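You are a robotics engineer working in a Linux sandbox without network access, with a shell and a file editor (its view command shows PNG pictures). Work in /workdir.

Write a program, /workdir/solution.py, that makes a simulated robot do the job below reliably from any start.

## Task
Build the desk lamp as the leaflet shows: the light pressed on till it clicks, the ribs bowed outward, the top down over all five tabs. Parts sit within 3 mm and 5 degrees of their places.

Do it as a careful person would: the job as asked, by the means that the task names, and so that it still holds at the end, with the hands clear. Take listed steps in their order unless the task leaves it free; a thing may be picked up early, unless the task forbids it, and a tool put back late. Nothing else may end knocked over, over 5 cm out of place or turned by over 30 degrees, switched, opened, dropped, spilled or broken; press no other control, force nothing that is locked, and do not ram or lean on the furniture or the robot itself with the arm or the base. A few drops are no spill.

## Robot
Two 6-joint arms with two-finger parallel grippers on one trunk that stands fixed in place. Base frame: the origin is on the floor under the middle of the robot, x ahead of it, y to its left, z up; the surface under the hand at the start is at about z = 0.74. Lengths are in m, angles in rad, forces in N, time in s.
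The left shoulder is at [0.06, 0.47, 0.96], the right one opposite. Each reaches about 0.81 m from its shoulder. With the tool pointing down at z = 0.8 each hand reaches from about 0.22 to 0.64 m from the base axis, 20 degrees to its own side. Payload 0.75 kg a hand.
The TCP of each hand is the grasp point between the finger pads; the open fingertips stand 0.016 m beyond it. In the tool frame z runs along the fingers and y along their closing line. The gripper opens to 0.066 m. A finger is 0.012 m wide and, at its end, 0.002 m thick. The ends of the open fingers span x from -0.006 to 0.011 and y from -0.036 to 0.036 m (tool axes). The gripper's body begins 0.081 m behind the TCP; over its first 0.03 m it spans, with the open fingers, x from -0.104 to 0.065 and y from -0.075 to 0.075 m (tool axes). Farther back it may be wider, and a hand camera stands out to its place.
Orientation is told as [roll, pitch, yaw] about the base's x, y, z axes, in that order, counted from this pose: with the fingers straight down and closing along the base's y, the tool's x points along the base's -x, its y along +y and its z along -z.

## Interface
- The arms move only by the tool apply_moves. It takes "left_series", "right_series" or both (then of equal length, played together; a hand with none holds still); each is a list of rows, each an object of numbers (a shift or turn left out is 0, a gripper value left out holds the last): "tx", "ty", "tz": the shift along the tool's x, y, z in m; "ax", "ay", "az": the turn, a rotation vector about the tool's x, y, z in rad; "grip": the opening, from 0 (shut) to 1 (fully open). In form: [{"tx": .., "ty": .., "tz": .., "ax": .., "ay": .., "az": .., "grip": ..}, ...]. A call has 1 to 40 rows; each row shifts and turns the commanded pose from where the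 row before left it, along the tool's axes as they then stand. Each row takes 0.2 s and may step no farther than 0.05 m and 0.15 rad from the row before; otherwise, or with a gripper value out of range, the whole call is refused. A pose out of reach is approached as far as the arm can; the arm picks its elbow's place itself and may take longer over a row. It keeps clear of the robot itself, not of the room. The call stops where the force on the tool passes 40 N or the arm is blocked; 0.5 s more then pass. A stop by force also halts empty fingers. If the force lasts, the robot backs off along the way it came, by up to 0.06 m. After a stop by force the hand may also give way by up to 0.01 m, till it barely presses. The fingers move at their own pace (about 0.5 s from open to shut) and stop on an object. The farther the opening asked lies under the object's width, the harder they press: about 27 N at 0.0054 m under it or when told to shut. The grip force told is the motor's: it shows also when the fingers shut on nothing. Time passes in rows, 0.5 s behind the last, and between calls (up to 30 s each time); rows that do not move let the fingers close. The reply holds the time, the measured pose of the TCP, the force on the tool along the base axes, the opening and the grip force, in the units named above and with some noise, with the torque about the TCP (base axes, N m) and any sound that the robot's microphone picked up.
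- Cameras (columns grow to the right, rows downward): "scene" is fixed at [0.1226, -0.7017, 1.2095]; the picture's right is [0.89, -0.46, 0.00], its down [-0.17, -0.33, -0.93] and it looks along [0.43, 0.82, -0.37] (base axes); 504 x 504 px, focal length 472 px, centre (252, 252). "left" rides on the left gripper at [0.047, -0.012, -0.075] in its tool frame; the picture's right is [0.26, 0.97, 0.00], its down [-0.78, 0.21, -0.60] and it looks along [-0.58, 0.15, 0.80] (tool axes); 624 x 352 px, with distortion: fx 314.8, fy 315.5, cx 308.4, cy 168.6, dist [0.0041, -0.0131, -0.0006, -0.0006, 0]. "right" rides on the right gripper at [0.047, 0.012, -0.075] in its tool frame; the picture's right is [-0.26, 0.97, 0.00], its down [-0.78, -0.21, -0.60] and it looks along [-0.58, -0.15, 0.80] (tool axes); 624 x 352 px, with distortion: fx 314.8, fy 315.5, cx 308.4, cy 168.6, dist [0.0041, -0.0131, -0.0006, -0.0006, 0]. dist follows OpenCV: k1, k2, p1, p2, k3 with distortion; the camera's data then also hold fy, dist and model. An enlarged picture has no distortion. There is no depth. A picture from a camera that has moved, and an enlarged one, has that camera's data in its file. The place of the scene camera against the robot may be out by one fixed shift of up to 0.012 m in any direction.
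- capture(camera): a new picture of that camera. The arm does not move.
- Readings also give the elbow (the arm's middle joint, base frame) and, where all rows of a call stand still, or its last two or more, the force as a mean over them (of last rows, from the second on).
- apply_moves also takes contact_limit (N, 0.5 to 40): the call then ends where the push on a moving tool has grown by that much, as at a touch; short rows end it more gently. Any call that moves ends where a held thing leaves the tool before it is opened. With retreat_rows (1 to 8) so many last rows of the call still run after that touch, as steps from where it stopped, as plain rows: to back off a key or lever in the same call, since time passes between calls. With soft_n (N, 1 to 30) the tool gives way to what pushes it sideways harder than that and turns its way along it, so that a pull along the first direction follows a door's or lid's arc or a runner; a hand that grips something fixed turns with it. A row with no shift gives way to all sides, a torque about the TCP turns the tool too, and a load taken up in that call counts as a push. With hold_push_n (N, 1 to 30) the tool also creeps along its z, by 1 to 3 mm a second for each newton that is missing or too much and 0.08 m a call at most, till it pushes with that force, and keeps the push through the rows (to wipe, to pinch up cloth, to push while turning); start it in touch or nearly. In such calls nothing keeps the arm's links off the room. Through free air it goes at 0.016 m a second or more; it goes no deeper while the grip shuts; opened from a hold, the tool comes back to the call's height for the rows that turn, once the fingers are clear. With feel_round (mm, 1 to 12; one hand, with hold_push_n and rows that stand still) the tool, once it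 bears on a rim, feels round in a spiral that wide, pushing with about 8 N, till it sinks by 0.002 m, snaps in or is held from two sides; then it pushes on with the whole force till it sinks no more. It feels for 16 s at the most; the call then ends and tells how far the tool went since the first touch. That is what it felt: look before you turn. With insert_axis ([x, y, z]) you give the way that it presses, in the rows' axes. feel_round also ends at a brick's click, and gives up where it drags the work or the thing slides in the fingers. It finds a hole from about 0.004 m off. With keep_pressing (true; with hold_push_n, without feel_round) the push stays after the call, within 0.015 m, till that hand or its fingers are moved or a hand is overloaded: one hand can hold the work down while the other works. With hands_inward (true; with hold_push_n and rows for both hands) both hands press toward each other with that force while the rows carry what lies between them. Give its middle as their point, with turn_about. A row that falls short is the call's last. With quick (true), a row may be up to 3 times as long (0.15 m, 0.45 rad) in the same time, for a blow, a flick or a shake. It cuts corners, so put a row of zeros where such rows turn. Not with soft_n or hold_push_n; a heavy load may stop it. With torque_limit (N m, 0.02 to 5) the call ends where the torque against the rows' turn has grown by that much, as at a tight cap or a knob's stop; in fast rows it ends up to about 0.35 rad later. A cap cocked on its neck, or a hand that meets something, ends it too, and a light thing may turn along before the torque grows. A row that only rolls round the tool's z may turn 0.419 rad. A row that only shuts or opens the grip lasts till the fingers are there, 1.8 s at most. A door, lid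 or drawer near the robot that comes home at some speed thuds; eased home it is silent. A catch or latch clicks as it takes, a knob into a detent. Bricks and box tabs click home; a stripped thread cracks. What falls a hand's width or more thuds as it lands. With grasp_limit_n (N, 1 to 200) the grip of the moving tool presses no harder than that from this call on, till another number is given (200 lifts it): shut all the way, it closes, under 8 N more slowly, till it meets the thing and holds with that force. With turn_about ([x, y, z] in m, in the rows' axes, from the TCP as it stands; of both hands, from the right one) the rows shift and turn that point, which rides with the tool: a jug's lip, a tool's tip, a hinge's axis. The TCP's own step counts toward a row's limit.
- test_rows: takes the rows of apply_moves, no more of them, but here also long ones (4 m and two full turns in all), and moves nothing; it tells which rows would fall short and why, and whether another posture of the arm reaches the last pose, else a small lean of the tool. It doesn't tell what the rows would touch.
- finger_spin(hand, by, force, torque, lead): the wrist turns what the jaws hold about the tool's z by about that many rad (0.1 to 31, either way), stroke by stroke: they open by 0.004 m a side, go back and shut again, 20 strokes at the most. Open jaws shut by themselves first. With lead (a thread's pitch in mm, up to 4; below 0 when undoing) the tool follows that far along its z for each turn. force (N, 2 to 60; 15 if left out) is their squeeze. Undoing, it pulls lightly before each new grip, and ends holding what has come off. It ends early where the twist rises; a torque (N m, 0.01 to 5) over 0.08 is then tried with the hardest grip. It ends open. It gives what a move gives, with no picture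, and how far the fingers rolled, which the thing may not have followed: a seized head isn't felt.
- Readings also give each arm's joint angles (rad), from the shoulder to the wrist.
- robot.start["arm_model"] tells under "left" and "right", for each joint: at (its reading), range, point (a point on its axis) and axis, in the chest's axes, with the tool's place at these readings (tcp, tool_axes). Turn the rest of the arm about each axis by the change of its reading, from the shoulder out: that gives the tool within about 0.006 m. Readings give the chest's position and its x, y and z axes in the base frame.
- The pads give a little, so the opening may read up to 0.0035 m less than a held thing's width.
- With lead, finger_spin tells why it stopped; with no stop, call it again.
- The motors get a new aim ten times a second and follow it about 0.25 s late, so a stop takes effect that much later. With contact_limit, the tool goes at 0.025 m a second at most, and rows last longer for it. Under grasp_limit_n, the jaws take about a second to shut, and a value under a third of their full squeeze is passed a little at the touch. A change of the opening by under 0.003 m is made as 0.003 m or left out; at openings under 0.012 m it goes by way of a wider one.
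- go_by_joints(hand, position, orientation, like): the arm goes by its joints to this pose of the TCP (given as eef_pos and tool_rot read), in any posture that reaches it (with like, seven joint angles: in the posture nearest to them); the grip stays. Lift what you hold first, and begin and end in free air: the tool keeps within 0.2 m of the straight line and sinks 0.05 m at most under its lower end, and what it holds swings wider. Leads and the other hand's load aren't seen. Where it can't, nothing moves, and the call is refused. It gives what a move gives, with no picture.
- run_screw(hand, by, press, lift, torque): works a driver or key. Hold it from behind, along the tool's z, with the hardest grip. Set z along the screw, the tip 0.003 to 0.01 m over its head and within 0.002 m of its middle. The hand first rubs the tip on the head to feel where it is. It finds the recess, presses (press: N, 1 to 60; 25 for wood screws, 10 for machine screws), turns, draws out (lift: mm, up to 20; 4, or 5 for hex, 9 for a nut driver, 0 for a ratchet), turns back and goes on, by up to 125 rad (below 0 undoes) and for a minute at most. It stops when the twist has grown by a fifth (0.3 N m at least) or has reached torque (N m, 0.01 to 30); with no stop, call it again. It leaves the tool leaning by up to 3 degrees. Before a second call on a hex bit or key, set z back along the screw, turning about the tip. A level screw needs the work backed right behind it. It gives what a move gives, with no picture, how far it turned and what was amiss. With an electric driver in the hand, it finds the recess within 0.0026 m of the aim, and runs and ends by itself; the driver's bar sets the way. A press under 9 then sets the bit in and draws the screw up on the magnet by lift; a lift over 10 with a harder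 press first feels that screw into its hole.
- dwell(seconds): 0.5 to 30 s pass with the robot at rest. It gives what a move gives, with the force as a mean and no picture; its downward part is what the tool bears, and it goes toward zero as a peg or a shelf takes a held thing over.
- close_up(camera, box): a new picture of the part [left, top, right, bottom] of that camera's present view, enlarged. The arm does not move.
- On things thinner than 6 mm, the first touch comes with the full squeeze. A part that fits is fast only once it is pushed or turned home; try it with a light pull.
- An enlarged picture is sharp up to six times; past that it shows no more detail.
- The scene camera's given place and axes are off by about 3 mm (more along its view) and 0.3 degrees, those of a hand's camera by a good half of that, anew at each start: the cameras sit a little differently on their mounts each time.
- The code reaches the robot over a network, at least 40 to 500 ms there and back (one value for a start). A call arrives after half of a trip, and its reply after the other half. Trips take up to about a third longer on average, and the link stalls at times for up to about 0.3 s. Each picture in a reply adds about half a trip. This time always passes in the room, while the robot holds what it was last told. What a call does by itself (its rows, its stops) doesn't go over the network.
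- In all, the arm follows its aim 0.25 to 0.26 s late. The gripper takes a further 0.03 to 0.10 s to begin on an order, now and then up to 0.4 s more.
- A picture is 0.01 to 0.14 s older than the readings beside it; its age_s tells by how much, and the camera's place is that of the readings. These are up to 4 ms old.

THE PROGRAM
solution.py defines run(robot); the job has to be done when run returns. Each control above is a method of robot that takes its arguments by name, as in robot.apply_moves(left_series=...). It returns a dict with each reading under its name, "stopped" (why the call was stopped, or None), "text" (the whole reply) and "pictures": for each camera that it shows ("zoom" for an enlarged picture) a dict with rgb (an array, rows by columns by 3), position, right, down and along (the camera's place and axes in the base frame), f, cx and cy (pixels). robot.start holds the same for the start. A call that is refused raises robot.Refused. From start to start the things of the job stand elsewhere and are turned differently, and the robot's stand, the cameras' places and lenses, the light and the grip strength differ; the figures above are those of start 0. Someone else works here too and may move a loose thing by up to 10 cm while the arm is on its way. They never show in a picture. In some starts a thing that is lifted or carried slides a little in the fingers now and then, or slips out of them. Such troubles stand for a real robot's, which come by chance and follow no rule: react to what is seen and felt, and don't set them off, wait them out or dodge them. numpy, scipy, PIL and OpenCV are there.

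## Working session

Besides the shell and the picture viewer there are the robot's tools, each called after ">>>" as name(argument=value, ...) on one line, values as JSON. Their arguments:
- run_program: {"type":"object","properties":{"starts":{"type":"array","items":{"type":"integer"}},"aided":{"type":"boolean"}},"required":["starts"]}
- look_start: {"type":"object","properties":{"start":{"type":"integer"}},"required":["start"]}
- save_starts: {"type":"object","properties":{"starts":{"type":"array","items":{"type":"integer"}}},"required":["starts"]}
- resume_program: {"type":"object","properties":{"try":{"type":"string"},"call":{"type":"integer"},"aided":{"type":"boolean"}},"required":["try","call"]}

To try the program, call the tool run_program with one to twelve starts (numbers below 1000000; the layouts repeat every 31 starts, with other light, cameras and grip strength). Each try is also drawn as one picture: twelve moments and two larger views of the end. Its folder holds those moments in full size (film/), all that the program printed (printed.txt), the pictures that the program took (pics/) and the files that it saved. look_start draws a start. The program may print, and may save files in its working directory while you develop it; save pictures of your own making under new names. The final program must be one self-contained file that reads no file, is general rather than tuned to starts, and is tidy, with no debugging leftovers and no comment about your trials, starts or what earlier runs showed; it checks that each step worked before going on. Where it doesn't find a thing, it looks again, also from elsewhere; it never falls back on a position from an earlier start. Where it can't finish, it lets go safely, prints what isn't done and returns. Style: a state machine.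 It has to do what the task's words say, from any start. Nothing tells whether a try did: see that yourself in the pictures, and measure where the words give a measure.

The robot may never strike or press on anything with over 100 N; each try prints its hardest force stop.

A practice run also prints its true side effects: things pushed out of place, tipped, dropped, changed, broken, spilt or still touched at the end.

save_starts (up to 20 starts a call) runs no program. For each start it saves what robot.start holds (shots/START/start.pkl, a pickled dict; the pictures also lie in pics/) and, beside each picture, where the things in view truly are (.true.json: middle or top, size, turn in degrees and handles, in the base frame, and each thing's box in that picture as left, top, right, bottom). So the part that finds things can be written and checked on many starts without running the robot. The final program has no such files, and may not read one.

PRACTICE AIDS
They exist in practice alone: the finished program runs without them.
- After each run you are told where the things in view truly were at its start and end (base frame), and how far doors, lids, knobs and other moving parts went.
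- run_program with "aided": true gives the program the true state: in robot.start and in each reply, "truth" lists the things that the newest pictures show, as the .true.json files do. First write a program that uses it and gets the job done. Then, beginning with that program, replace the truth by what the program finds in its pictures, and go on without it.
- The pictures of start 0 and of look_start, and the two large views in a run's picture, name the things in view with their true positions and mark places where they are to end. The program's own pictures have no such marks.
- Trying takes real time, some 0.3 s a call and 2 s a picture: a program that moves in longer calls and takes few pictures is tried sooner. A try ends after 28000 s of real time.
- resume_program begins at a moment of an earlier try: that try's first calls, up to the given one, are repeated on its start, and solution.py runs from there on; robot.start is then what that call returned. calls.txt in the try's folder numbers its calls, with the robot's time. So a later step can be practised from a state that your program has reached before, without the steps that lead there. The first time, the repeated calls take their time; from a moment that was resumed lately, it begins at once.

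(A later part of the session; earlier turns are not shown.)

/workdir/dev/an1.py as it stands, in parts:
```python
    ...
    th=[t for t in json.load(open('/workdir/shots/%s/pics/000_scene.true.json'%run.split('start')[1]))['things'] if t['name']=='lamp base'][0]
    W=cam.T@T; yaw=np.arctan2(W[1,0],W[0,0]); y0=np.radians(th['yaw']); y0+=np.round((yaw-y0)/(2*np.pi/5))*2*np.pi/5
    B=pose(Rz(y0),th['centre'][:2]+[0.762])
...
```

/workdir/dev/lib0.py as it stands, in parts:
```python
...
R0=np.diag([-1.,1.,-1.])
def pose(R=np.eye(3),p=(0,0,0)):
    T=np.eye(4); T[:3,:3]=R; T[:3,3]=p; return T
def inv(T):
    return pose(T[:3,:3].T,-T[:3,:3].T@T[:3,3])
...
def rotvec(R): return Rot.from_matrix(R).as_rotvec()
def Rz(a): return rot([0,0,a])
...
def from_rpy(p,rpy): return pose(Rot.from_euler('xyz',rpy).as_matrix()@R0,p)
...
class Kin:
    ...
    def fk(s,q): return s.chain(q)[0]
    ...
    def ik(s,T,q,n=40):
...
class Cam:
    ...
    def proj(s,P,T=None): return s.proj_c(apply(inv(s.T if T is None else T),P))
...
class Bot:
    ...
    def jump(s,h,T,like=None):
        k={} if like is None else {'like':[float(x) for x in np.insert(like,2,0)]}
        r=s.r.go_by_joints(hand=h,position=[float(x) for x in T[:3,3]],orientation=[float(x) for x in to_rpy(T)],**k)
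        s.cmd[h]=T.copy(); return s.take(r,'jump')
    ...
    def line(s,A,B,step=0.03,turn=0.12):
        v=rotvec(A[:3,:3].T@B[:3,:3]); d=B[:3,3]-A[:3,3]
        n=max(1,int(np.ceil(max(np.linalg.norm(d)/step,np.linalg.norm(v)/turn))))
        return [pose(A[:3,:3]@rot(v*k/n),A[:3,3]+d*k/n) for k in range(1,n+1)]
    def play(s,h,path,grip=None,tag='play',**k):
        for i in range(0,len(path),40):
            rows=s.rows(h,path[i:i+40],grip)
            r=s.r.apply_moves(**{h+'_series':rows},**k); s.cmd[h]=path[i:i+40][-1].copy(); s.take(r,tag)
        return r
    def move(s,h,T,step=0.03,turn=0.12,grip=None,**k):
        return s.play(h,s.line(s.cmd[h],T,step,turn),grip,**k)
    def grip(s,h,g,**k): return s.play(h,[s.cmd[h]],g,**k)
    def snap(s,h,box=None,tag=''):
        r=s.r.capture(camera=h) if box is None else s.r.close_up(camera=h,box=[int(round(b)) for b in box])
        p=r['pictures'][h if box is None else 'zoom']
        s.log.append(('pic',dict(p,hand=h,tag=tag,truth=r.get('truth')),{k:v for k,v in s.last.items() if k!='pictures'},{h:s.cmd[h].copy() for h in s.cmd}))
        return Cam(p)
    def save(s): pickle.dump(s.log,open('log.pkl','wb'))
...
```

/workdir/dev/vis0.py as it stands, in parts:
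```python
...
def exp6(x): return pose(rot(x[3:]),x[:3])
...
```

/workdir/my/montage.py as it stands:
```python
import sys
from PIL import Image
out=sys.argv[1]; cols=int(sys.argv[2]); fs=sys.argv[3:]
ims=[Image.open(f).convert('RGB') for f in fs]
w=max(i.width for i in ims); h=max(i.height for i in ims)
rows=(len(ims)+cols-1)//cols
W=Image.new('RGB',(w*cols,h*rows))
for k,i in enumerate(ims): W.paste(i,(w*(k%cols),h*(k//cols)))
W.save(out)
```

```bash
cd /workdir/dev; sed -i "s/y0=np.radians(th\['yaw'\]);/y0=np.radians(th['yaw']-90);/" an1.py; python3 an1.py | grep dTCP; cat > an2.py <<'E'
from vis0 import *
np.set_printoptions(precision=2,suppress=True,linewidth=200)
out=pickle.load(open('an1.pkl','rb'))
for run in ['006_start0','006_start22']:
    st=pickle.load(open('/workdir/shots/%s/start.pkl'%run.split('start')[1],'rb'))
    K=Kin(st,'left'); o=[x for x in out if x[0]==run and x[1]=='left']
    print('fk vs read; cmd-read joints; true-read joints (deg)')
    for _,h,q,Tr,Tt,Tc,M in o:
        F=K.fk(q); qr,_=K.ik(Tr,q); qc,_=K.ik(Tc,q); qt,_=K.ik(Tt,q)
        print((F[:3,3]-Tr[:3,3])*1000,np.degrees(rotvec(F[:3,:3]@Tr[:3,:3].T)),'|',(qc-qr)*1000,'|',np.degrees(qt-qr))
    def f(x):
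        r=[]
        for _,h,q,Tr,Tt,Tc,M in o:
            qr,_=K.ik(Tr,q)
            P=K.fk(qr+x[:6])@exp6(x[6:12]); D=inv(P)@Tt
            r+=list(D[:3,3]*1000)+list(rotvec(D[:3,:3])*200)
        return np.r_[r,x[:6]/0.05*0.5,x[6:9]/0.002*0.5,x[9:12]/0.003*0.5]
    r=least_squares(f,np.zeros(12)); print(np.degrees(r.x[:6]),r.x[6:9]*1000,np.degrees(r.x[9:12])); print(r.fun[:-12].reshape(-1,6))
E
python3 an2.py
```

```text
006_start0 l dTCP [-0.6 -5.2 -6.4] drot [-1.37 -1.96  2.02] q [0.78  0.862 0.668 0.211 1.85  0.817] 0.12
006_start0 l dTCP [-0.9 -6.8 -7.3] drot [-1.41 -2.25  1.6 ] q [0.822 0.859 0.689 0.044 1.922 0.145] 0.14
006_start0 l dTCP [-1.3 -8.  -7. ] drot [-1.61 -2.28  1.07] q [ 0.86   0.763  0.885 -0.152  1.792 -0.538] 0.13
006_start0 l dTCP [-2.6 -8.  -4.8] drot [-1.9  -2.09  1.02] q [ 0.808  0.59   1.182 -0.199  1.45  -1.361] 0.11
006_start0 l dTCP [-0.6 -7.4 -4.5] drot [-1.74 -2.02  1.47] q [ 0.745  0.407  1.501 -0.003  1.269 -0.667] 0.14
006_start0 l dTCP [-0.5 -7.2 -4.1] drot [-1.89 -1.87  1.51] q [0.853 0.403 1.51  0.    1.264 0.152] 0.12
006_start0 l dTCP [-0.6 -6.3 -4. ] drot [-2.09 -1.65  1.44] q [ 0.932  0.515  1.306 -0.003  1.344  0.934] 0.12
006_start0 l dTCP [-1.2 -5.3 -3.8] drot [-2.06 -1.7   1.51] q [0.934 0.742 0.909 0.    1.518 1.628] 0.11
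006_start0 l dTCP [-0.6 -3.9 -5.1] drot [-1.33 -1.68  2.28] q [0.731 0.763 0.855 0.29  1.593 1.44 ] 0.12
006_start0 l dTCP [-1.4 -4.2 -3.7] drot [-1.52 -1.68  1.92] q [0.77  0.754 0.899 0.173 1.419 2.149] 0.13
006_start0 l dTCP [-0.5 -6.4 -7.1] drot [-1.47 -2.23  1.58] q [0.81  0.899 0.763 0.035 1.803 0.127] 0.12
006_start0 l dTCP [ 0.3 -5.6 -4.9] drot [-1.74 -1.91  1.65] q [0.838 0.693 1.166 0.075 1.389 0.817] 0.14
006_start0 r dTCP [ 0.5 -4.8 -1.5] drot [ 0.42  0.37 -0.57] q [ 1.047  0.578  1.196 -0.007  1.201  0.054] 0.13
006_start0 r dTCP [-0.7 -4.8 -1.5] drot [ 0.3   0.26 -0.56] q [ 1.155  0.698  0.99  -0.105  1.309  0.567] 0.16
006_start0 r dTCP [ 2.  -3.8 -1. ] drot [ 0.57  0.47 -0.48] q [ 0.925  0.77   0.808  0.049  1.508 -0.572] 0.19
006_start22 l dTCP [ 1.  11.2 -1. ] drot [-1.23  3.79 -3.18] q [0.829 1.025 0.361 0.234 1.984 0.894] 0.09
006_start22 l dTCP [ 2.3  9.7 -0.7] drot [-1.25  4.47 -2.75] q [0.873 1.04  0.34  0.059 2.089 0.202] 0.09
006_start22 l dTCP [ 0.7  6.3 -3.1] drot [-0.72  4.83 -1.5 ] q [ 0.909  0.874  0.684 -0.145  1.892 -0.508] 0.10
006_start22 l dTCP [-0.2  5.4 -5.5] drot [-0.66  4.77 -0.99] q [ 0.859  0.654  1.072 -0.192  1.503 -1.321] 0.13
006_start22 l dTCP [ 0.2  4.9 -3.4] drot [-1.1   3.88 -0.97] q [ 0.803  0.454  1.428 -0.002  1.293 -0.609] 0.10
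006_start22 l dTCP [ 0.7  7.2 -3.8] drot [-0.56  3.83 -1.03] q [ 0.913  0.456  1.421 -0.002  1.302  0.208] 0.10
006_start22 l dTCP [ 5.9 10.9 -6.4] drot [1.38 2.53 0.78] q [ 0.997  0.157  2.084 -0.22   0.559  0.464] 0.12
006_start22 l dTCP [ 0.5  8.4 -3.3] drot [ 0.15  3.79 -1.3 ] q [0.99  0.588 1.182 0.    1.393 0.977] 0.12
006_start22 l dTCP [-0.6 10.  -3.1] drot [ 0.22  3.94 -2.15] q [0.986 0.85  0.712 0.    1.604 1.674] 0.12
006_start22 l dTCP [-0.2  8.9  0.4] drot [-1.53  3.21 -2.74] q [0.78  0.843 0.707 0.291 1.635 1.506] 0.09
006_start22 l dTCP [-1.7  7.5 -2.2] drot [-0.5   3.63 -2.46] q [0.822 0.838 0.749 0.162 1.475 2.211] 0.12
006_start22 l dTCP [ 2.2  8.1 -0.6] drot [-1.34  4.55 -2.19] q [0.857 1.03  0.508 0.052 1.922 0.178] 0.11
006_start22 l dTCP [ 0.7  7.9 -2. ] drot [-0.61  3.8  -1.4 ] q [0.89  0.761 1.047 0.073 1.436 0.876] 0.16
006_start22 r dTCP [-2.7  1.6  0.8] drot [ 2.    1.01 -1.64] q [ 1.147  0.567  1.213 -0.106  1.216  0.571] 0.20
006_start22 r dTCP [-3.3  0.3 -0. ] drot [ 2.08  0.86 -1.65] q [ 0.904  0.623  1.065  0.052  1.396 -0.6  ] 0.17
fk vs read; cmd-read joints; true-read joints (deg)
[ 0.03 -0.13 -0.21] [ 0.    0.02 -0.05] | [ -2.73 -13.02 -10.64   6.7   -2.93  -4.35] | [ 0.41 -2.3   5.15 -0.15 -5.6   1.32]
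[ 0.21  0.15 -0.17] [0.03 0.   0.12] | [  4.81 -23.46  -6.55  -3.84   0.24  -8.83] | [ 0.61 -1.61  3.88 -0.08 -4.93  2.1 ]
[ 0.55 -0.16 -0.05] [ 0.02 -0.13 -0.01] | [  6.07 -36.51  -1.95  -5.12  -2.71 -10.92] | [ 0.78 -0.76  2.3  -0.04 -3.92  2.57]
[ 0.04  0.41 -0.68] [0.01 0.08 0.05] | [ -7.14 -38.43   5.07   0.33  -8.51  -8.83] | [ 0.9  -0.84  2.32 -0.24 -3.82  2.77]
[-0.05 -0.55 -0.55] [-0.08  0.03 -0.02] | [ -4.53 -31.49   1.17   3.82  -5.01   5.99] | [ 0.77 -0.56  1.79 -0.09 -3.88  2.29]
[ 0.22  0.27 -0.28] [-0.03  0.11  0.12] | [  4.07 -25.86 -11.3    2.01   3.48   5.54] | [ 0.72 -0.47  1.58 -0.18 -3.75  2.3 ]
[-0.24 -0.04 -0.41] [-0.02  0.1   0.02] | [  4.57  -6.33 -21.16   5.39   5.25   1.4 ] | [ 0.53 -0.7   1.97 -0.1  -3.92  2.02]
[-0.14  0.02 -0.39] [-0.01 -0.04 -0.06] | [  5.16 -12.12 -11.01   0.35  -4.94   9.11] | [ 0.48 -1.49  3.42 -0.14 -4.6   2.01]
[ 0.33  0.1  -0.59] [0.03 0.07 0.06] | [  3.15 -11.34 -15.7    8.49  -0.17  -5.34] | [ 0.37 -2.01  4.54  0.01 -5.24  1.21]
[-0.35 -0.02  0.09] [0.03 0.01 0.03] | [  8.04 -40.46   1.34  -6.64  -4.48  12.12] | [ 0.52 -1.79  4.12 -0.16 -4.94  1.64]
[-0.13  0.35 -0.09] [0.02 0.09 0.04] | [  4.3  -10.36 -16.05   0.79   3.11  -9.99] | [ 0.52 -1.34  3.4   0.   -4.73  2.03]
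[0.32 0.03 0.11] [-0.06 -0.06  0.08] | [  5.94 -37.07   2.07   1.61  -5.35  10.57] | [ 0.44 -0.8   2.26 -0.02 -4.18  1.8 ]
[ 0.7  -1.4   1.98 -0.16 -3.1   2.21] [-3.01  0.43  6.61] [ 0.16 -0.02 -0.01]
[[ 0.03  1.98  0.74  0.68 -0.26  0.55]
 [ 0.8   0.01  1.18 -0.03 -0.27 -0.07]
 [-0.61 -0.89  0.4  -0.09  0.37 -0.41]
 [ 0.05 -0.16 -0.43 -0.16  0.36 -0.61]
 [ 0.12  0.62 -0.89 -0.6  -0.43 -0.11]
 [-0.42 -1.19 -1.27 -0.52 -0.33 -0.24]
 [ 0.79 -1.59 -0.7  -0.08  0.02  0.03]
 [ 0.95  0.02  0.1  -0.1   0.2  -0.05]
 [-1.57  1.27 -0.12  0.71  0.49  0.42]
 [-1.13 -0.31  0.13  0.    0.15  0.33]
 [ 0.82  0.52  1.23  0.29 -0.31 -0.03]
 [-0.03 -0.27  0.06  0.31 -0.03  0.17]]
fk vs read; cmd-read joints; true-read joints (deg)
[-0.34 -0.26 -0.17] [ 0.05  0.07 -0.1 ] | [ -3.13  -6.86 -29.86   6.68   6.58   5.86] | [-1.71 -0.23  1.5   2.6   1.49 -4.35]
[-0.36 -0.4   0.1 ] [-0.06 -0.02  0.04] | [  1.62 -38.35  22.31   0.49 -16.65  -6.77] | [-1.82  0.73 -0.65  2.89  2.21 -4.09]
[ 0.31  0.2  -0.2 ] [-0.04 -0.03  0.04] | [  3.01 -46.52  13.84  -1.07 -12.09  -6.18] | [-1.67  1.21 -1.5   3.05  2.36 -3.62]
[-0.44 -0.27  0.17] [-0.04  0.01 -0.04] | [ -3.91 -39.     3.33  -3.49  -5.24  -6.63] | [-1.81  1.25 -1.4   3.7   2.26 -3.79]
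[ 0.23  0.06 -0.06] [-0.01 -0.04  0.01] | [ -2.67 -32.36  -0.66   1.3   -0.24   8.7 ] | [-1.91  0.93 -0.71  3.47  1.85 -3.9 ]
[ 0.    0.08 -0.38] [0.16 0.04 0.03] | [  2.29 -19.78 -16.14   1.07   1.97   7.11] | [-2.    0.59 -0.08  3.27  1.56 -3.99]
[ 0.52 -0.09  0.3 ] [-0.02 -0.07  0.09] | [  3.66 -26.19   1.77  -3.57  -6.49   5.61] | [-2.42  0.83 -0.45  3.84  1.76 -4.55]
[-0.56 -0.22  0.16] [-0.02  0.06  0.  ] | [ -3.32  -7.23 -21.3    1.81   8.01   8.43] | [-1.74  0.47 -0.05  2.95  1.93 -3.6 ]
[ 0.35  0.58 -0.33] [0.03 0.07 0.11] | [ -4.1   -6.02 -24.62   1.6    7.34   8.9 ] | [-1.59 -0.04  0.79  2.97  1.74 -3.69]
[ 0.06 -0.08  0.09] [-0.04 -0.1  -0.03] | [  5.62  -8.39 -23.55   8.87   9.95  -2.97] | [-1.69  0.27  0.16  3.07  2.15 -3.9 ]
[ 0.15  0.36 -0.31] [-0.    0.07  0.05] | [  4.5  -37.79  -5.57  -1.73   1.45  10.06] | [-1.48  0.86 -0.92  3.17  2.9  -3.51]
[-0.12  0.03  0.31] [-0.06 -0.06 -0.07] | [  4.48 -15.48  -5.4   -1.72  -2.17  -8.59] | [-1.81  1.66 -2.47  3.01  3.14 -3.85]
[-0.04  0.42  0.03] [0.04 0.03 0.02] | [  3.65 -36.13  -2.85   6.22   1.21   4.03] | [-1.73  0.63 -0.39  2.9   2.1  -3.66]
[-1.68  0.8  -0.72  3.35  2.32 -3.63] [-0.62  2.45  0.25] [-0.2  -0.26  0.01]
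[[-0.03  0.44  0.76 -1.31  0.28  0.16]
 [ 0.19  0.09 -0.74 -0.4   0.31  0.26]
 [-0.61 -0.61 -0.6  -0.69  0.49 -0.54]
 [ 0.04  0.22  0.25  0.   -0.51 -0.08]
 [ 0.28 -0.27  0.71  0.33 -0.31 -0.04]
 [ 0.41  0.53  1.12  0.68 -0.34  0.08]
 [ 0.22  1.52  1.08  1.25  0.48 -0.62]
 [-0.13 -0.14  0.24  0.05 -0.29 -0.25]
 [ 0.02  0.1  -0.44  0.43 -0.43  0.23]
 [ 0.09 -0.39 -0.73  0.05  0.08  0.36]
 [ 0.92 -0.37 -0.26 -0.4  -0.54  0.35]
 [-0.89 -0.25 -1.18 -0.31  0.51  0.16]
 [-0.55 -0.71 -0.2  -0.17 -0.36 -0.03]]
```

```bash
cd /workdir; cat >> dev/lib0.py <<'E'
BAND=np.array([0.0045,0.015,0.012,0.006,0.007,0.009])
def qread(b,h): return b.kin[h].ik(b.T(h),b.q(h))[0]
def qcmd(b,h): return b.kin[h].ik(b.cmd[h],b.q(h))[0]
def dither(b,h,qc,amps=(1.3,-1.15,1.0,-0.85,0.7,-0.55,0),grip=None):
    K=b.kin[h]
    path=b.line(b.cmd[h],K.fk(qc))+[K.fk(qc+a*BAND) for a in amps]
    return b.play(h,path,grip,tag='dither')
def settle(b,h,T,n=3,pr=False,**k):
    K=b.kin[h]; qt,_=K.ik(T,b.q(h)); off=np.array([0,-0.022,-0.008,0,0,0])
    for i in range(n):
        dither(b,h,qt+off,**k); e=qt-qread(b,h); off=off+e
        if pr: print('   err mm',np.round((T[:3,3]-b.T(h)[:3,3])*1000,1),'joint mrad',np.round(e*1000,1),'off',np.round(off*1000,1))
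E
cat > solution.py <<'E'
import sys; sys.path.insert(0,'/workdir/dev')
from lib0 import *
def run(robot):
    b=Bot(robot)
    th={t['name']:t for t in robot.start['truth']}
    ribs=sorted([t for t in robot.start['truth'] if t['name']=='plywood rib'],key=lambda t:-t['centre'][1])
    c=np.array(th['lamp base']['centre']); c[2]=0.762
    raw={h:Cam(robot.start['pictures'][h]) for h in ('left','right')}
    scene=Cam(robot.start['pictures']['scene'])
    def zoom(h,P,half,tag):
        if h=='scene': C=scene.T; cam=scene
        else: C=b.T(h)@b.mount[h]; cam=raw[h]
        uv=cam.proj(P,C); d=np.linalg.norm(C[:3,3]-P); w=cam.f*half/d; H,W=cam.rgb.shape[:2]
        return b.snap(h,[max(0,uv[0]-w),max(0,uv[1]-w),min(W,uv[0]+w),min(H,uv[1]+w)],tag)
    try:
        b.jump('left',from_rpy([0.35,0.3,1.05],[0,0,0]))
        h='right'; r=ribs[0]; yaw=np.radians(r['yaw']-180); p=np.array(r['centre'])+[0,0.0045,0]+Rz(yaw)@[0.007,0,0]
        T=lambda z:pose(Rz(yaw)@R0,[p[0],p[1],z])
        b.jump(h,T(0.96)); b.grip(h,0.4)
        print('dither 7'); settle(b,h,T(0.92),4,True)
        print('dither fine'); settle(b,h,T(0.925),4,True,amps=(1.4,-1.4,1.2,-1.2,1.0,-1.0,0.8,-0.8,0.6,-0.6,0.4,-0.4,0))
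        print('dither slow'); settle(b,h,T(0.915),4,True,amps=(1.3,1.3,-1.15,-1.15,1.0,1.0,-0.85,-0.85,0.7,0.7,-0.55,-0.55,0))
        b.snap(h)
        settle(b,h,T(0.865),2,True)
        b.snap(h)
        r=b.grip(h,0.0); print(r['text'])
        b.snap(h); zoom('scene',np.r_[p[:2],0.85],0.08,'')
        r=b.move(h,pose(b.cmd[h][:3,:3],b.cmd[h][:3,3]+[0,0,0.06]),step=0.01); print(r['text'])
        b.snap(h)
        b.move(h,pose(b.cmd[h][:3,:3],b.cmd[h][:3,3]+[0,0,0.1]))
        b.move(h,pose(Rz(-0.45)@R0,[0.33,-0.25,0.98]))
        b.snap(h)
        P=b.T(h)[:3,3]
        zoom(h,P+[0,0,-0.11],0.05,'tab')
        zoom('scene',P+[0,0,-0.05],0.095,'')
        zoom('scene',P+[0,0,-0.115],0.04,'')
        b.move(h,pose(Rz(1.0)@R0,[0.33,-0.25,0.98]))
        zoom('scene',P+[0,0,-0.115],0.04,'')
        zoom('scene',P+[0,0,0],0.06,'')
        b.move(h,pose(Rz(1.15)@R0,[0.33,-0.25,0.98]))
        zoom('scene',P+[0,0,-0.115],0.04,'')
        h='left'
        T=lambda z:pose(Rz(-0.7)@R0,[c[0]+0.0006,c[1]+0.006,z+0.005])
        b.jump(h,T(0.86)); settle(b,h,T(0.80),2,True)
        b.snap(h)
        settle(b,h,T(0.782),2,True); b.snap(h)
        r=b.grip(h,0.0); print(r['text'])
        for i in range(4):
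            r=b.move(h,pose(b.cmd[h][:3,:3],b.cmd[h][:3,3]+[0,0,0.015]),step=0.005); print(r['left_eef_pos'],r['left_wrist_force'],r['left_grip_width'],[t['centre'] for t in r.get('truth',[]) if t['name']=='lamp base'])
        zoom('scene',c,0.12,'')
        for i in range(3):
            r=b.move(h,pose(b.cmd[h][:3,:3],b.cmd[h][:3,3]+[-0.025,0,0]),step=0.005); print(r['left_eef_pos'],r['left_wrist_force'],r['left_grip_width'])
        zoom('scene',c,0.12,'')
        b.move(h,pose(b.cmd[h][:3,:3],b.cmd[h][:3,3]+[0,0,-0.06]),step=0.005)
        b.grip(h,1.0)
        b.move(h,pose(b.cmd[h][:3,:3],b.cmd[h][:3,3]+[0,0,0.1]))
    finally: b.save()
E
```

```text
(no output)
```

>>> run_program(starts=[0], aided=true)

```text
start 0: the program crashed; ended at 2 s after 2 calls; force stops 0; side effects: none; picture: runs/007_start0/film.png
truly, at the start (base frame, m): lamp base middle [0.426, 0.095, 0.756], turned -87.0 degrees; shade tube middle [0.576, 0.069, 0.795], turned -148.0 degrees; plywood rib middle [0.513, -0.091, 0.816], turned 161.0 degrees; plywood rib middle [0.499, -0.135, 0.816], turned 161.0 degrees; plywood rib middle [0.484, -0.179, 0.816], turned 161.0 degrees; plywood rib middle [0.469, -0.222, 0.816], turned 161.0 degrees; plywood rib middle [0.455, -0.266, 0.816], turned 161.0 degrees; lamp top middle [0.641, 0.318, 0.753], turned 76.0 degrees; puck light middle [0.574, 0.173, 0.753], turned 45.0 degrees; slotted block middle [0.491, -0.181, 0.75], turned -109.0 degrees
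truly, at the end (base frame, m): lamp base middle [0.426, 0.095, 0.756], turned -87.0 degrees; shade tube middle [0.576, 0.069, 0.795], turned -148.0 degrees; plywood rib middle [0.513, -0.091, 0.816], turned 161.0 degrees; plywood rib middle [0.499, -0.135, 0.816], turned 161.0 degrees; plywood rib middle [0.484, -0.179, 0.816], turned 161.0 degrees; plywood rib middle [0.469, -0.222, 0.816], turned 161.0 degrees; plywood rib middle [0.455, -0.266, 0.816], turned 161.0 degrees; lamp top middle [0.641, 0.318, 0.753], turned 76.0 degrees; puck light middle [0.574, 0.173, 0.753], turned 45.0 degrees; slotted block middle [0.491, -0.181, 0.75], turned -109.0 degrees
Traceback (most recent call last):
  File "solution.py", line 19, in run
    b.jump(h,T(0.96)); b.grip(h,0.4)
    ~~~~~~^^^^^^^^^^^
  File "/workdir/dev/lib0.py", line 86, in jump
    r=s.r.go_by_joints(hand=h,position=[float(x) for x in T[:3,3]],orientation=[float(x) for x in to_rpy(T)],**k)
Refused: it found no way there; nothing moved
```

```bash
cd /workdir; D=$(ls -d runs/* | tail -1); cat $D/printed.txt | grep -v -E "^(chest|.*elbow|.*joints allow|.*moment)";  python3 my/montage.py my/m.png 3 $(ls $D/pics/*.png | tail -n +4)
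```

```text
Traceback (most recent call last):
  File "solution.py", line 19, in run
    b.jump(h,T(0.96)); b.grip(h,0.4)
    ~~~~~~^^^^^^^^^^^
  File "/workdir/dev/lib0.py", line 86, in jump
    r=s.r.go_by_joints(hand=h,position=[float(x) for x in T[:3,3]],orientation=[float(x) for x in to_rpy(T)],**k)
Refused: it found no way there; nothing movedTraceback (most recent call last):
  File "/workdir/my/montage.py", line 5, in <module>
    w=max(i.width for i in ims); h=max(i.height for i in ims)
ValueError: max() iterable argument is empty
```

View /workdir/my/m.png

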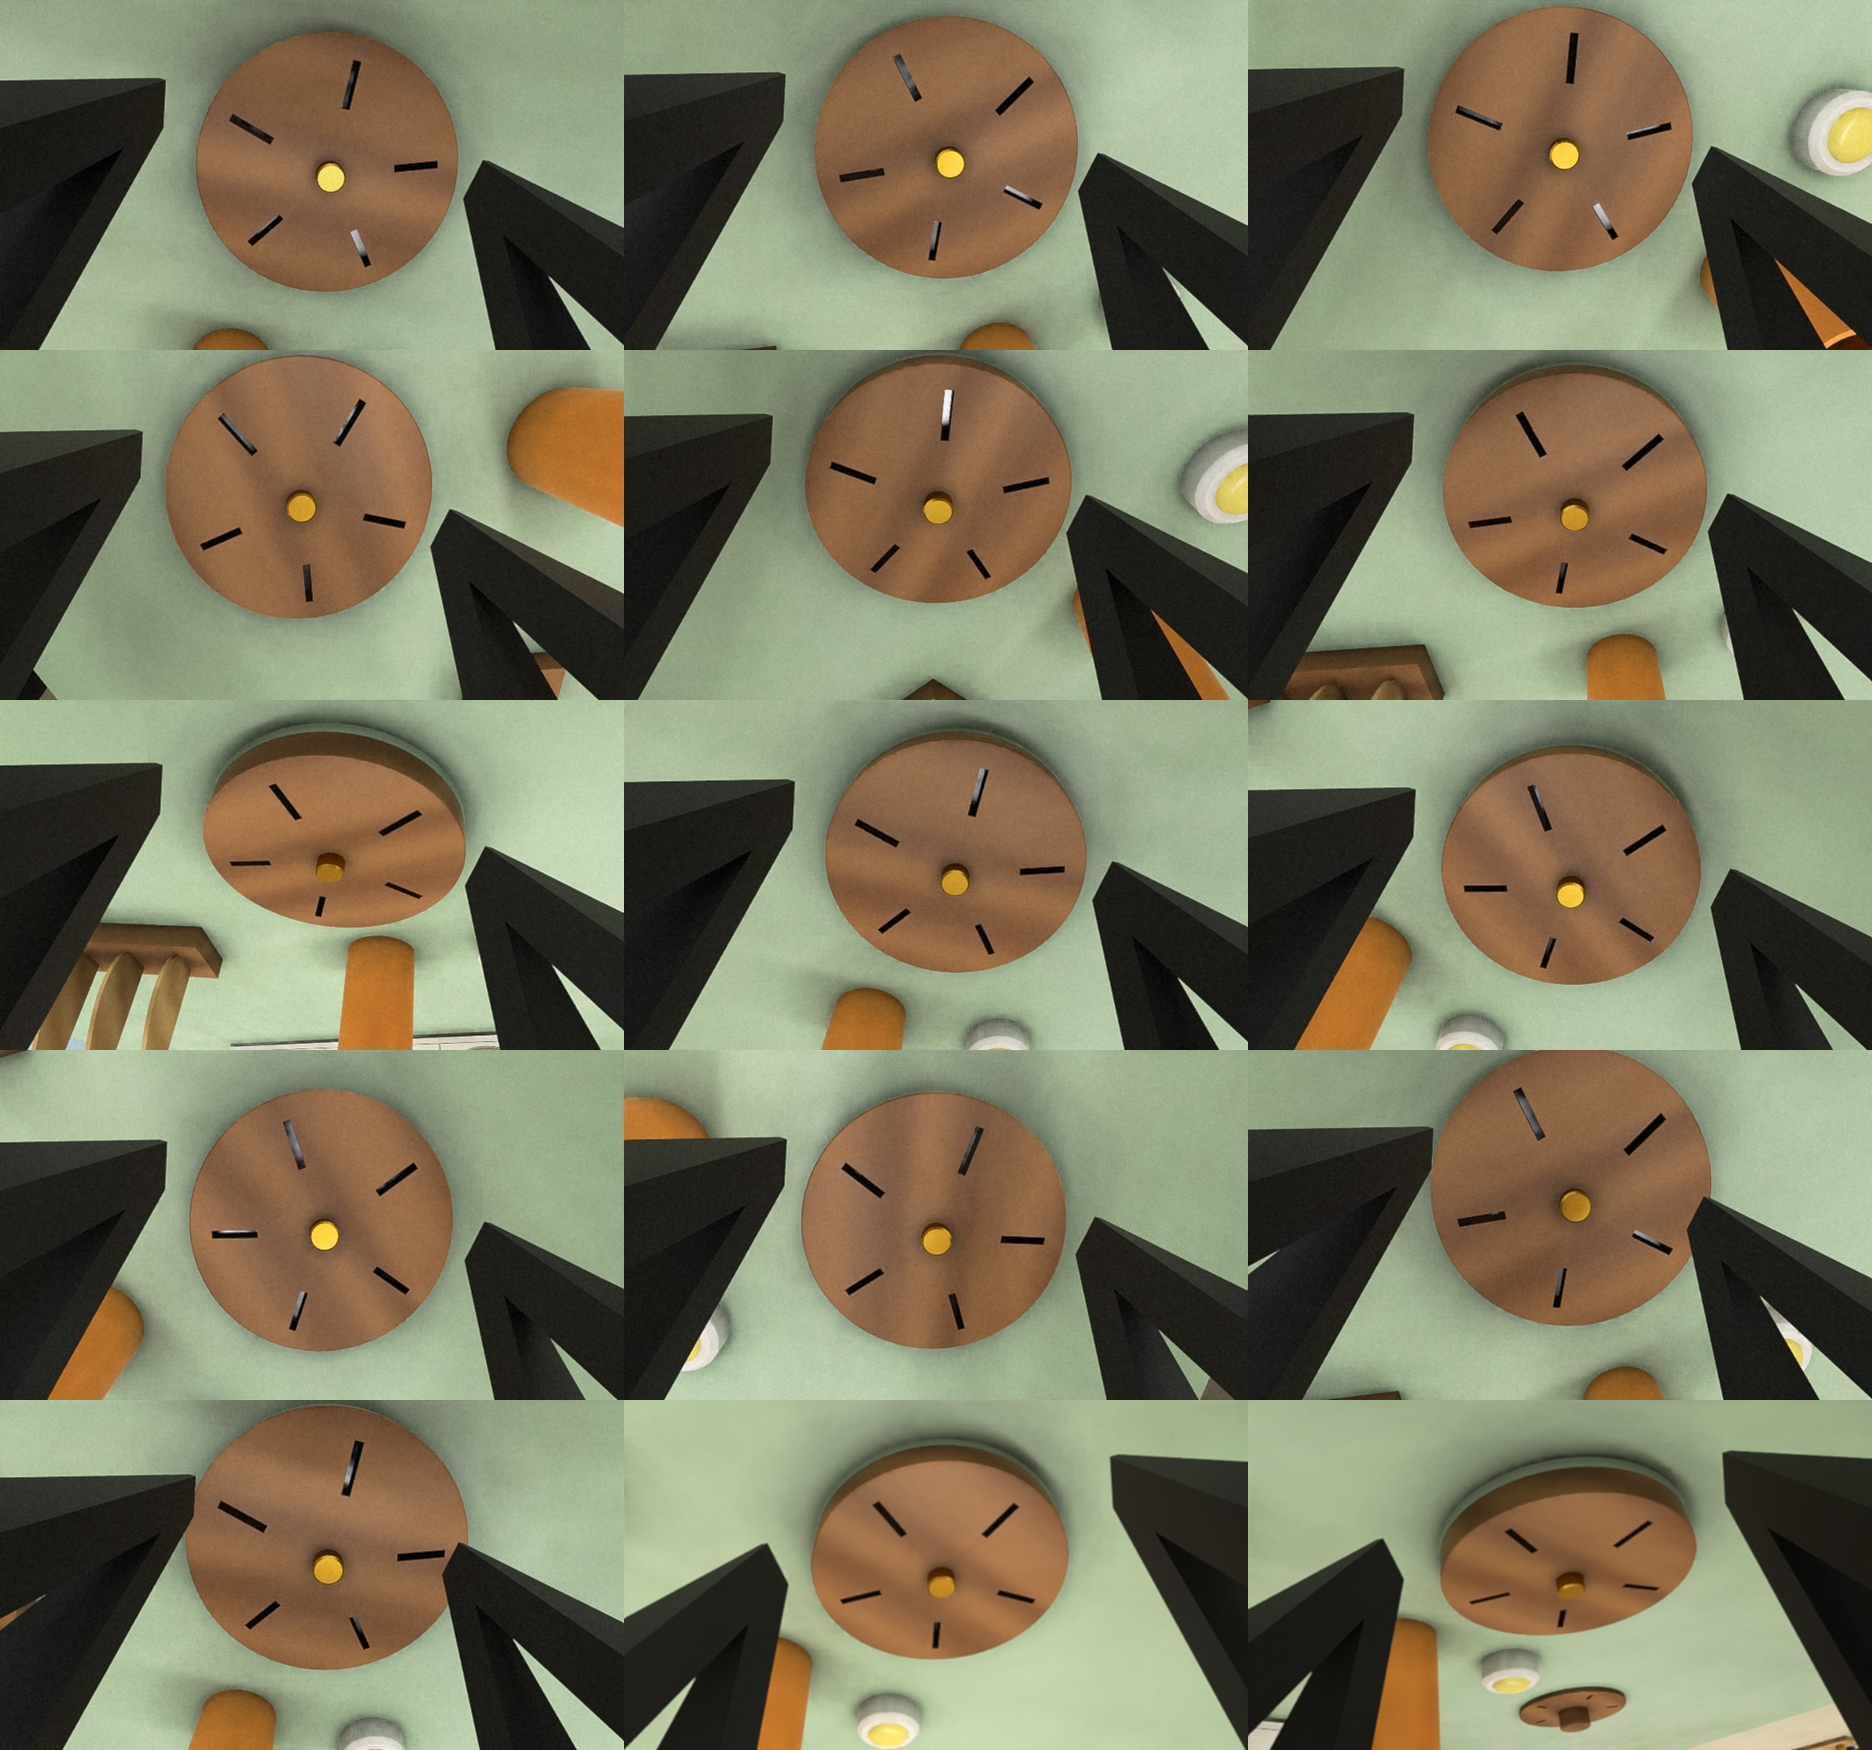

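```bash
cd /workdir; sed -i "s/r=ribs\[0\]/r=ribs[-1]/" solution.py; rm my/m.png
```

```text
(no output)
```

>>> run_program(starts=[0], aided=true)

```text
start 0: the program ran to its end; ended at 92 s after 55 calls; force stops 0; side effects: lamp rib4 is still touched; picture: runs/008_start0/film.png
truly, at the start (base frame, m): lamp base middle [0.426, 0.095, 0.756], turned -87.0 degrees; shade tube middle [0.576, 0.069, 0.795], turned -148.0 degrees; plywood rib middle [0.513, -0.091, 0.816], turned 161.0 degrees; plywood rib middle [0.499, -0.135, 0.816], turned 161.0 degrees; plywood rib middle [0.484, -0.179, 0.816], turned 161.0 degrees; plywood rib middle [0.469, -0.222, 0.816], turned 161.0 degrees; plywood rib middle [0.455, -0.266, 0.816], turned 161.0 degrees; lamp top middle [0.641, 0.318, 0.753], turned 76.0 degrees; puck light middle [0.574, 0.173, 0.753], turned 45.0 degrees; slotted block middle [0.491, -0.181, 0.75], turned -109.0 degrees
truly, at the end (base frame, m): lamp base middle [0.35, 0.098, 0.756], turned -88.0 degrees; shade tube middle [0.576, 0.069, 0.795], turned -148.0 degrees; plywood rib middle [0.513, -0.092, 0.816], turned 161.0 degrees; plywood rib middle [0.498, -0.135, 0.816], turned 161.0 degrees; plywood rib middle [0.483, -0.178, 0.816], turned 161.0 degrees; plywood rib middle [0.467, -0.222, 0.816], turned 161.0 degrees; plywood rib middle [0.324, -0.258, 0.924], turned -115.0 degrees; lamp top middle [0.641, 0.318, 0.753], turned 76.0 degrees; puck light middle [0.574, 0.173, 0.753], turned 45.0 degrees; slotted block middle [0.489, -0.181, 0.75], turned -109.0 degrees
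 [0.3493, 0.3003, 1.043]
left_tool_rot: [0.009, 0.018, -0.002]
left_wrist_force: [0.5, 0.0, 0.0]
left_moment: [0.02, -0.02, 0.01]
left_grip_width: 0.066
left_gripper_force: 0.0
left_joint angles: [0.529, -0.063, 0.0, 1.703, 0.002, 1.524, 0.527]
left_elbow: [0.0947, 0.45, 1.2632]
right_eef_pos: [0.4591, -0.2651, 0.9161]
right_tool_rot: [-0.015, 0.016, -0.33]
right_wrist_force: [0.6, 0.3, -2.8]
right_moment: [-0.01, -0.02, 0.0]
right_grip_width: 0.003
right_gripper_force: 27.1
right_joint angles: [0.475, 0.393, 0.0, 1.515, 0.0, 1.258, 0.803]
right_elbow: [0.211, -0.3929, 1.2151]
right joints allow a turn about the tool's z of: [2.269, -3.84]
chest position: [-0.0, 0.0, 0.9599]
chest axes: [[1.0, 0.0, 0.0], [0.0, 1.0, 0.0], [0.0, 0.0, 1.0]]
   err mm [-1.1 -1.6 -1.6] joint mrad [ 2.5  3.6 -1.1  3.3 -2.8  1.1] off [  2.5 -18.4  -9.1   3.3  -2.8   1.1]
   err mm [-0.4  0.3  1.2] joint mrad [ 0.1 -2.3 -0.   0.2  4.3 -0. ] off [  2.6 -20.7  -9.1   3.5   1.5   1.1]
   err mm [-1.5  1.1 -2.2] joint mrad [-0.5  2.9  2.6  3.1  2.3 -1.9] off [ -0.5 -19.1  -5.4   3.1   2.3  -1.9]
   err mm [ 0.1 -0.6  1.2] joint mrad [ 0.1 -3.9  3.1  1.8 -4.4 -0.7] off [ -0.4 -23.   -2.4   4.8  -2.   -2.7]
time_s: 73.6
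left_eef_pos: [0.4271, 0.1022, 0.7857]
left_tool_rot: [0.003, 0.004, -0.698]
left_wrist_force: [2.3, -1.0, 0.2]
left_mean force: [1.52, -1.43, 0.28]
left_moment: [0.08, -0.02, 0.05]
left_grip_width: 0.0155
left_gripper_force: 27.2
left_joint angles: [0.787, 0.796, 0.0, 1.267, -0.002, 1.084, 0.089]
left_elbow: [0.2409, 0.289, 1.127]
right_eef_pos: [0.3279, -0.2531, 0.9719]
right_tool_rot: [0.01, 0.021, 1.145]
right_wrist_force: [-0.7, -0.4, -0.8]
right_mean force: [-0.23, -0.02, -0.55]
right_moment: [0.02, 0.01, -0.05]
right_grip_width: 0.003
right_gripper_force: 26.9
right_joint angles: [0.681, 0.01, 0.0, 1.857, 0.0, 1.299, -0.464]
right_elbow: [0.1092, -0.4302, 1.259]
left joints allow a turn about the tool's z of: [3.142, -2.967]
chest position: [-0.0, 0.0, 0.9599]
chest axes: [[1.0, 0.0, 0.0], [0.0, 1.0, 0.0], [0.0, 0.0, 1.0]]
[0.4234, 0.1058, 0.786] [4.0, -4.3, -6.6] 0.0155 [[0.422, 0.099, 0.757]]
[0.4194, 0.1098, 0.7898] [2.5, -2.5, -12.0] 0.0155 [[0.418, 0.103, 0.76]]
[0.4186, 0.1103, 0.801] [0.1, -0.5, -10.6] 0.0155 [[0.417, 0.104, 0.771]]
[0.4191, 0.1097, 0.8162] [1.1, -0.8, -11.2] 0.0155 [[0.418, 0.103, 0.786]]
[0.3993, 0.1092, 0.8235] [4.2, -3.8, -10.6] 0.0155
[0.3751, 0.1082, 0.8266] [2.9, -4.3, -10.9] 0.0155
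[0.3501, 0.1079, 0.8282] [3.9, -3.3, -11.5] 0.0155
```

```bash
cd /workdir; D=$(ls -d runs/* | tail -1); cat $D/printed.txt | grep -v -E "^(chest|.*elbow|.*joints allow|.*moment)";  python3 my/montage.py my/m.png 3 $(ls $D/pics/*.png | tail -n +4)
```

```text
dither 7
   err mm [ 0.6  0.3 -1.8] joint mrad [-0.7  6.9 -4.6  1.6  1.9  0.5] off [ -0.7 -15.1 -12.6   1.6   1.9   0.5]
   err mm [-0.1 -0.6 -0.2] joint mrad [-1.1 -0.9  2.1 -0.  -1.2 -1.4] off [ -1.7 -16.  -10.5   1.6   0.7  -1. ]
   err mm [ 0.3 -0.7  1.1] joint mrad [-1.  -2.2 -0.4 -1.5  1.2 -0.9] off [ -2.7 -18.2 -10.9   0.1   1.9  -1.9]
   err mm [-1.   0.9  1. ] joint mrad [ 2.2 -1.7 -0.9  1.5  3.9  1.3] off [ -0.6 -19.8 -11.8   1.6   5.8  -0.6]
dither fine
   err mm [-0.3  0.3  1.6] joint mrad [ 0.6 -4.3  1.2  0.7 -0.4  2. ] off [  0.6 -26.3  -6.8   0.7  -0.4   2. ]
   err mm [-0.3 -0.4 -0.1] joint mrad [ 0.1  2.4 -3.4 -1.4  6.7  1.2] off [  0.7 -23.9 -10.3  -0.7   6.3   3.2]
   err mm [ 0.5  0.4 -1.2] joint mrad [-0.3  4.2 -2.5  1.5 -0.4 -0.2] off [  0.4 -19.7 -12.8   0.8   5.9   3. ]
   err mm [2.1 0.8 0.4] joint mrad [-0.8  3.7 -7.2  0.6 -1.4 -4.4] off [ -0.4 -16.  -19.9   1.4   4.5  -1.3]
dither slow
   err mm [-0.5  1.5  0.6] joint mrad [ 2.2  1.9 -5.2  3.1  6.1  2.8] off [  2.2 -20.1 -13.2   3.1   6.1   2.8]
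   err mm [-0.4 -1.6 -1.3] joint mrad [-2.1  1.7  1.9 -1.4  2.1 -0.1] off [  0.1 -18.4 -11.3   1.7   8.2   2.7]
   err mm [ 1.1 -0.5  0.6] joint mrad [-2.  -0.9 -0.7 -0.1 -2.7 -0.4] off [ -2.  -19.3 -12.    1.6   5.5   2.3]
   err mm [-0.3  0.9  0.7] joint mrad [ 2.1 -0.3 -2.1  0.   2.3  0.7] off [  0.1 -19.6 -14.1   1.6   7.8   3. ]
   err mm [-0.5  0.6 -1.4] joint mrad [ 1.6  5.9 -4.7  0.2  5.9 -0.8] off [  1.6 -16.1 -12.7   0.2   5.9  -0.8]
   err mm [ 0.6 -0.6  0.9] joint mrad [-2.4 -1.4 -1.   1.6  1.   2.5] off [ -0.7 -17.5 -13.7   1.7   6.9   1.7]
time_s: 48.0
left_eef_pos: [0.3493, 0.3003, 1.0429]
left_tool_rot: [0.009, 0.019, -0.002]
left_wrist_force: [-0.3, -0.6, 0.1]
left_mean force: [0.4, -0.2, -0.06]
left_grip_width: 0.066
left_gripper_force: 0.1
left_joint angles: [0.531, -0.063, 0.0, 1.703, 0.002, 1.524, 0.527]
right_eef_pos: [0.4609, -0.2641, 0.864]
right_tool_rot: [-0.004, 0.002, -0.328]
right_wrist_force: [1.2, 0.8, 0.8]
right_mean force: [-0.05, 0.0, 0.02]
right_grip_width: 0.003
right_gripper_force: 26.7
right_joint angles: [0.475, 0.457, 0.0, 1.597, 0.0, 1.093, 0.803]
time_s: 50.7
left_eef_pos: [0.3493, 0.3003, 1.043]
left_tool_rot: [0.009, 0.018, -0.002]
left_wrist_force: [0.5, 0.0, 0.0]
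left_grip_width: 0.066
left_gripper_force: 0.0
left_joint angles: [0.529, -0.063, 0.0, 1.703, 0.002, 1.524, 0.527]
right_eef_pos: [0.4591, -0.2651, 0.9161]
right_tool_rot: [-0.015, 0.016, -0.33]
right_wrist_force: [0.6, 0.3, -2.8]
right_grip_width: 0.003
right_gripper_force: 27.1
right_joint angles: [0.475, 0.393, 0.0, 1.515, 0.0, 1.258, 0.803]
   err mm [-1.1 -1.6 -1.6] joint mrad [ 2.5  3.6 -1.1  3.3 -2.8  1.1] off [  2.5 -18.4  -9.1   3.3  -2.8   1.1]
   err mm [-0.4  0.3  1.2] joint mrad [ 0.1 -2.3 -0.   0.2  4.3 -0. ] off [  2.6 -20.7  -9.1   3.5   1.5   1.1]
   err mm [-1.5  1.1 -2.2] joint mrad [-0.5  2.9  2.6  3.1  2.3 -1.9] off [ -0.5 -19.1  -5.4   3.1   2.3  -1.9]
   err mm [ 0.1 -0.6  1.2] joint mrad [ 0.1 -3.9  3.1  1.8 -4.4 -0.7] off [ -0.4 -23.   -2.4   4.8  -2.   -2.7]
time_s: 73.6
left_eef_pos: [0.4271, 0.1022, 0.7857]
left_tool_rot: [0.003, 0.004, -0.698]
left_wrist_force: [2.3, -1.0, 0.2]
left_mean force: [1.52, -1.43, 0.28]
left_grip_width: 0.0155
left_gripper_force: 27.2
left_joint angles: [0.787, 0.796, 0.0, 1.267, -0.002, 1.084, 0.089]
right_eef_pos: [0.3279, -0.2531, 0.9719]
right_tool_rot: [0.01, 0.021, 1.145]
right_wrist_force: [-0.7, -0.4, -0.8]
right_mean force: [-0.23, -0.02, -0.55]
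right_grip_width: 0.003
right_gripper_force: 26.9
right_joint angles: [0.681, 0.01, 0.0, 1.857, 0.0, 1.299, -0.464]
[0.4234, 0.1058, 0.786] [4.0, -4.3, -6.6] 0.0155 [[0.422, 0.099, 0.757]]
[0.4194, 0.1098, 0.7898] [2.5, -2.5, -12.0] 0.0155 [[0.418, 0.103, 0.76]]
[0.4186, 0.1103, 0.801] [0.1, -0.5, -10.6] 0.0155 [[0.417, 0.104, 0.771]]
[0.4191, 0.1097, 0.8162] [1.1, -0.8, -11.2] 0.0155 [[0.418, 0.103, 0.786]]
[0.3993, 0.1092, 0.8235] [4.2, -3.8, -10.6] 0.0155
[0.3751, 0.1082, 0.8266] [2.9, -4.3, -10.9] 0.0155
[0.3501, 0.1079, 0.8282] [3.9, -3.3, -11.5] 0.0155
```

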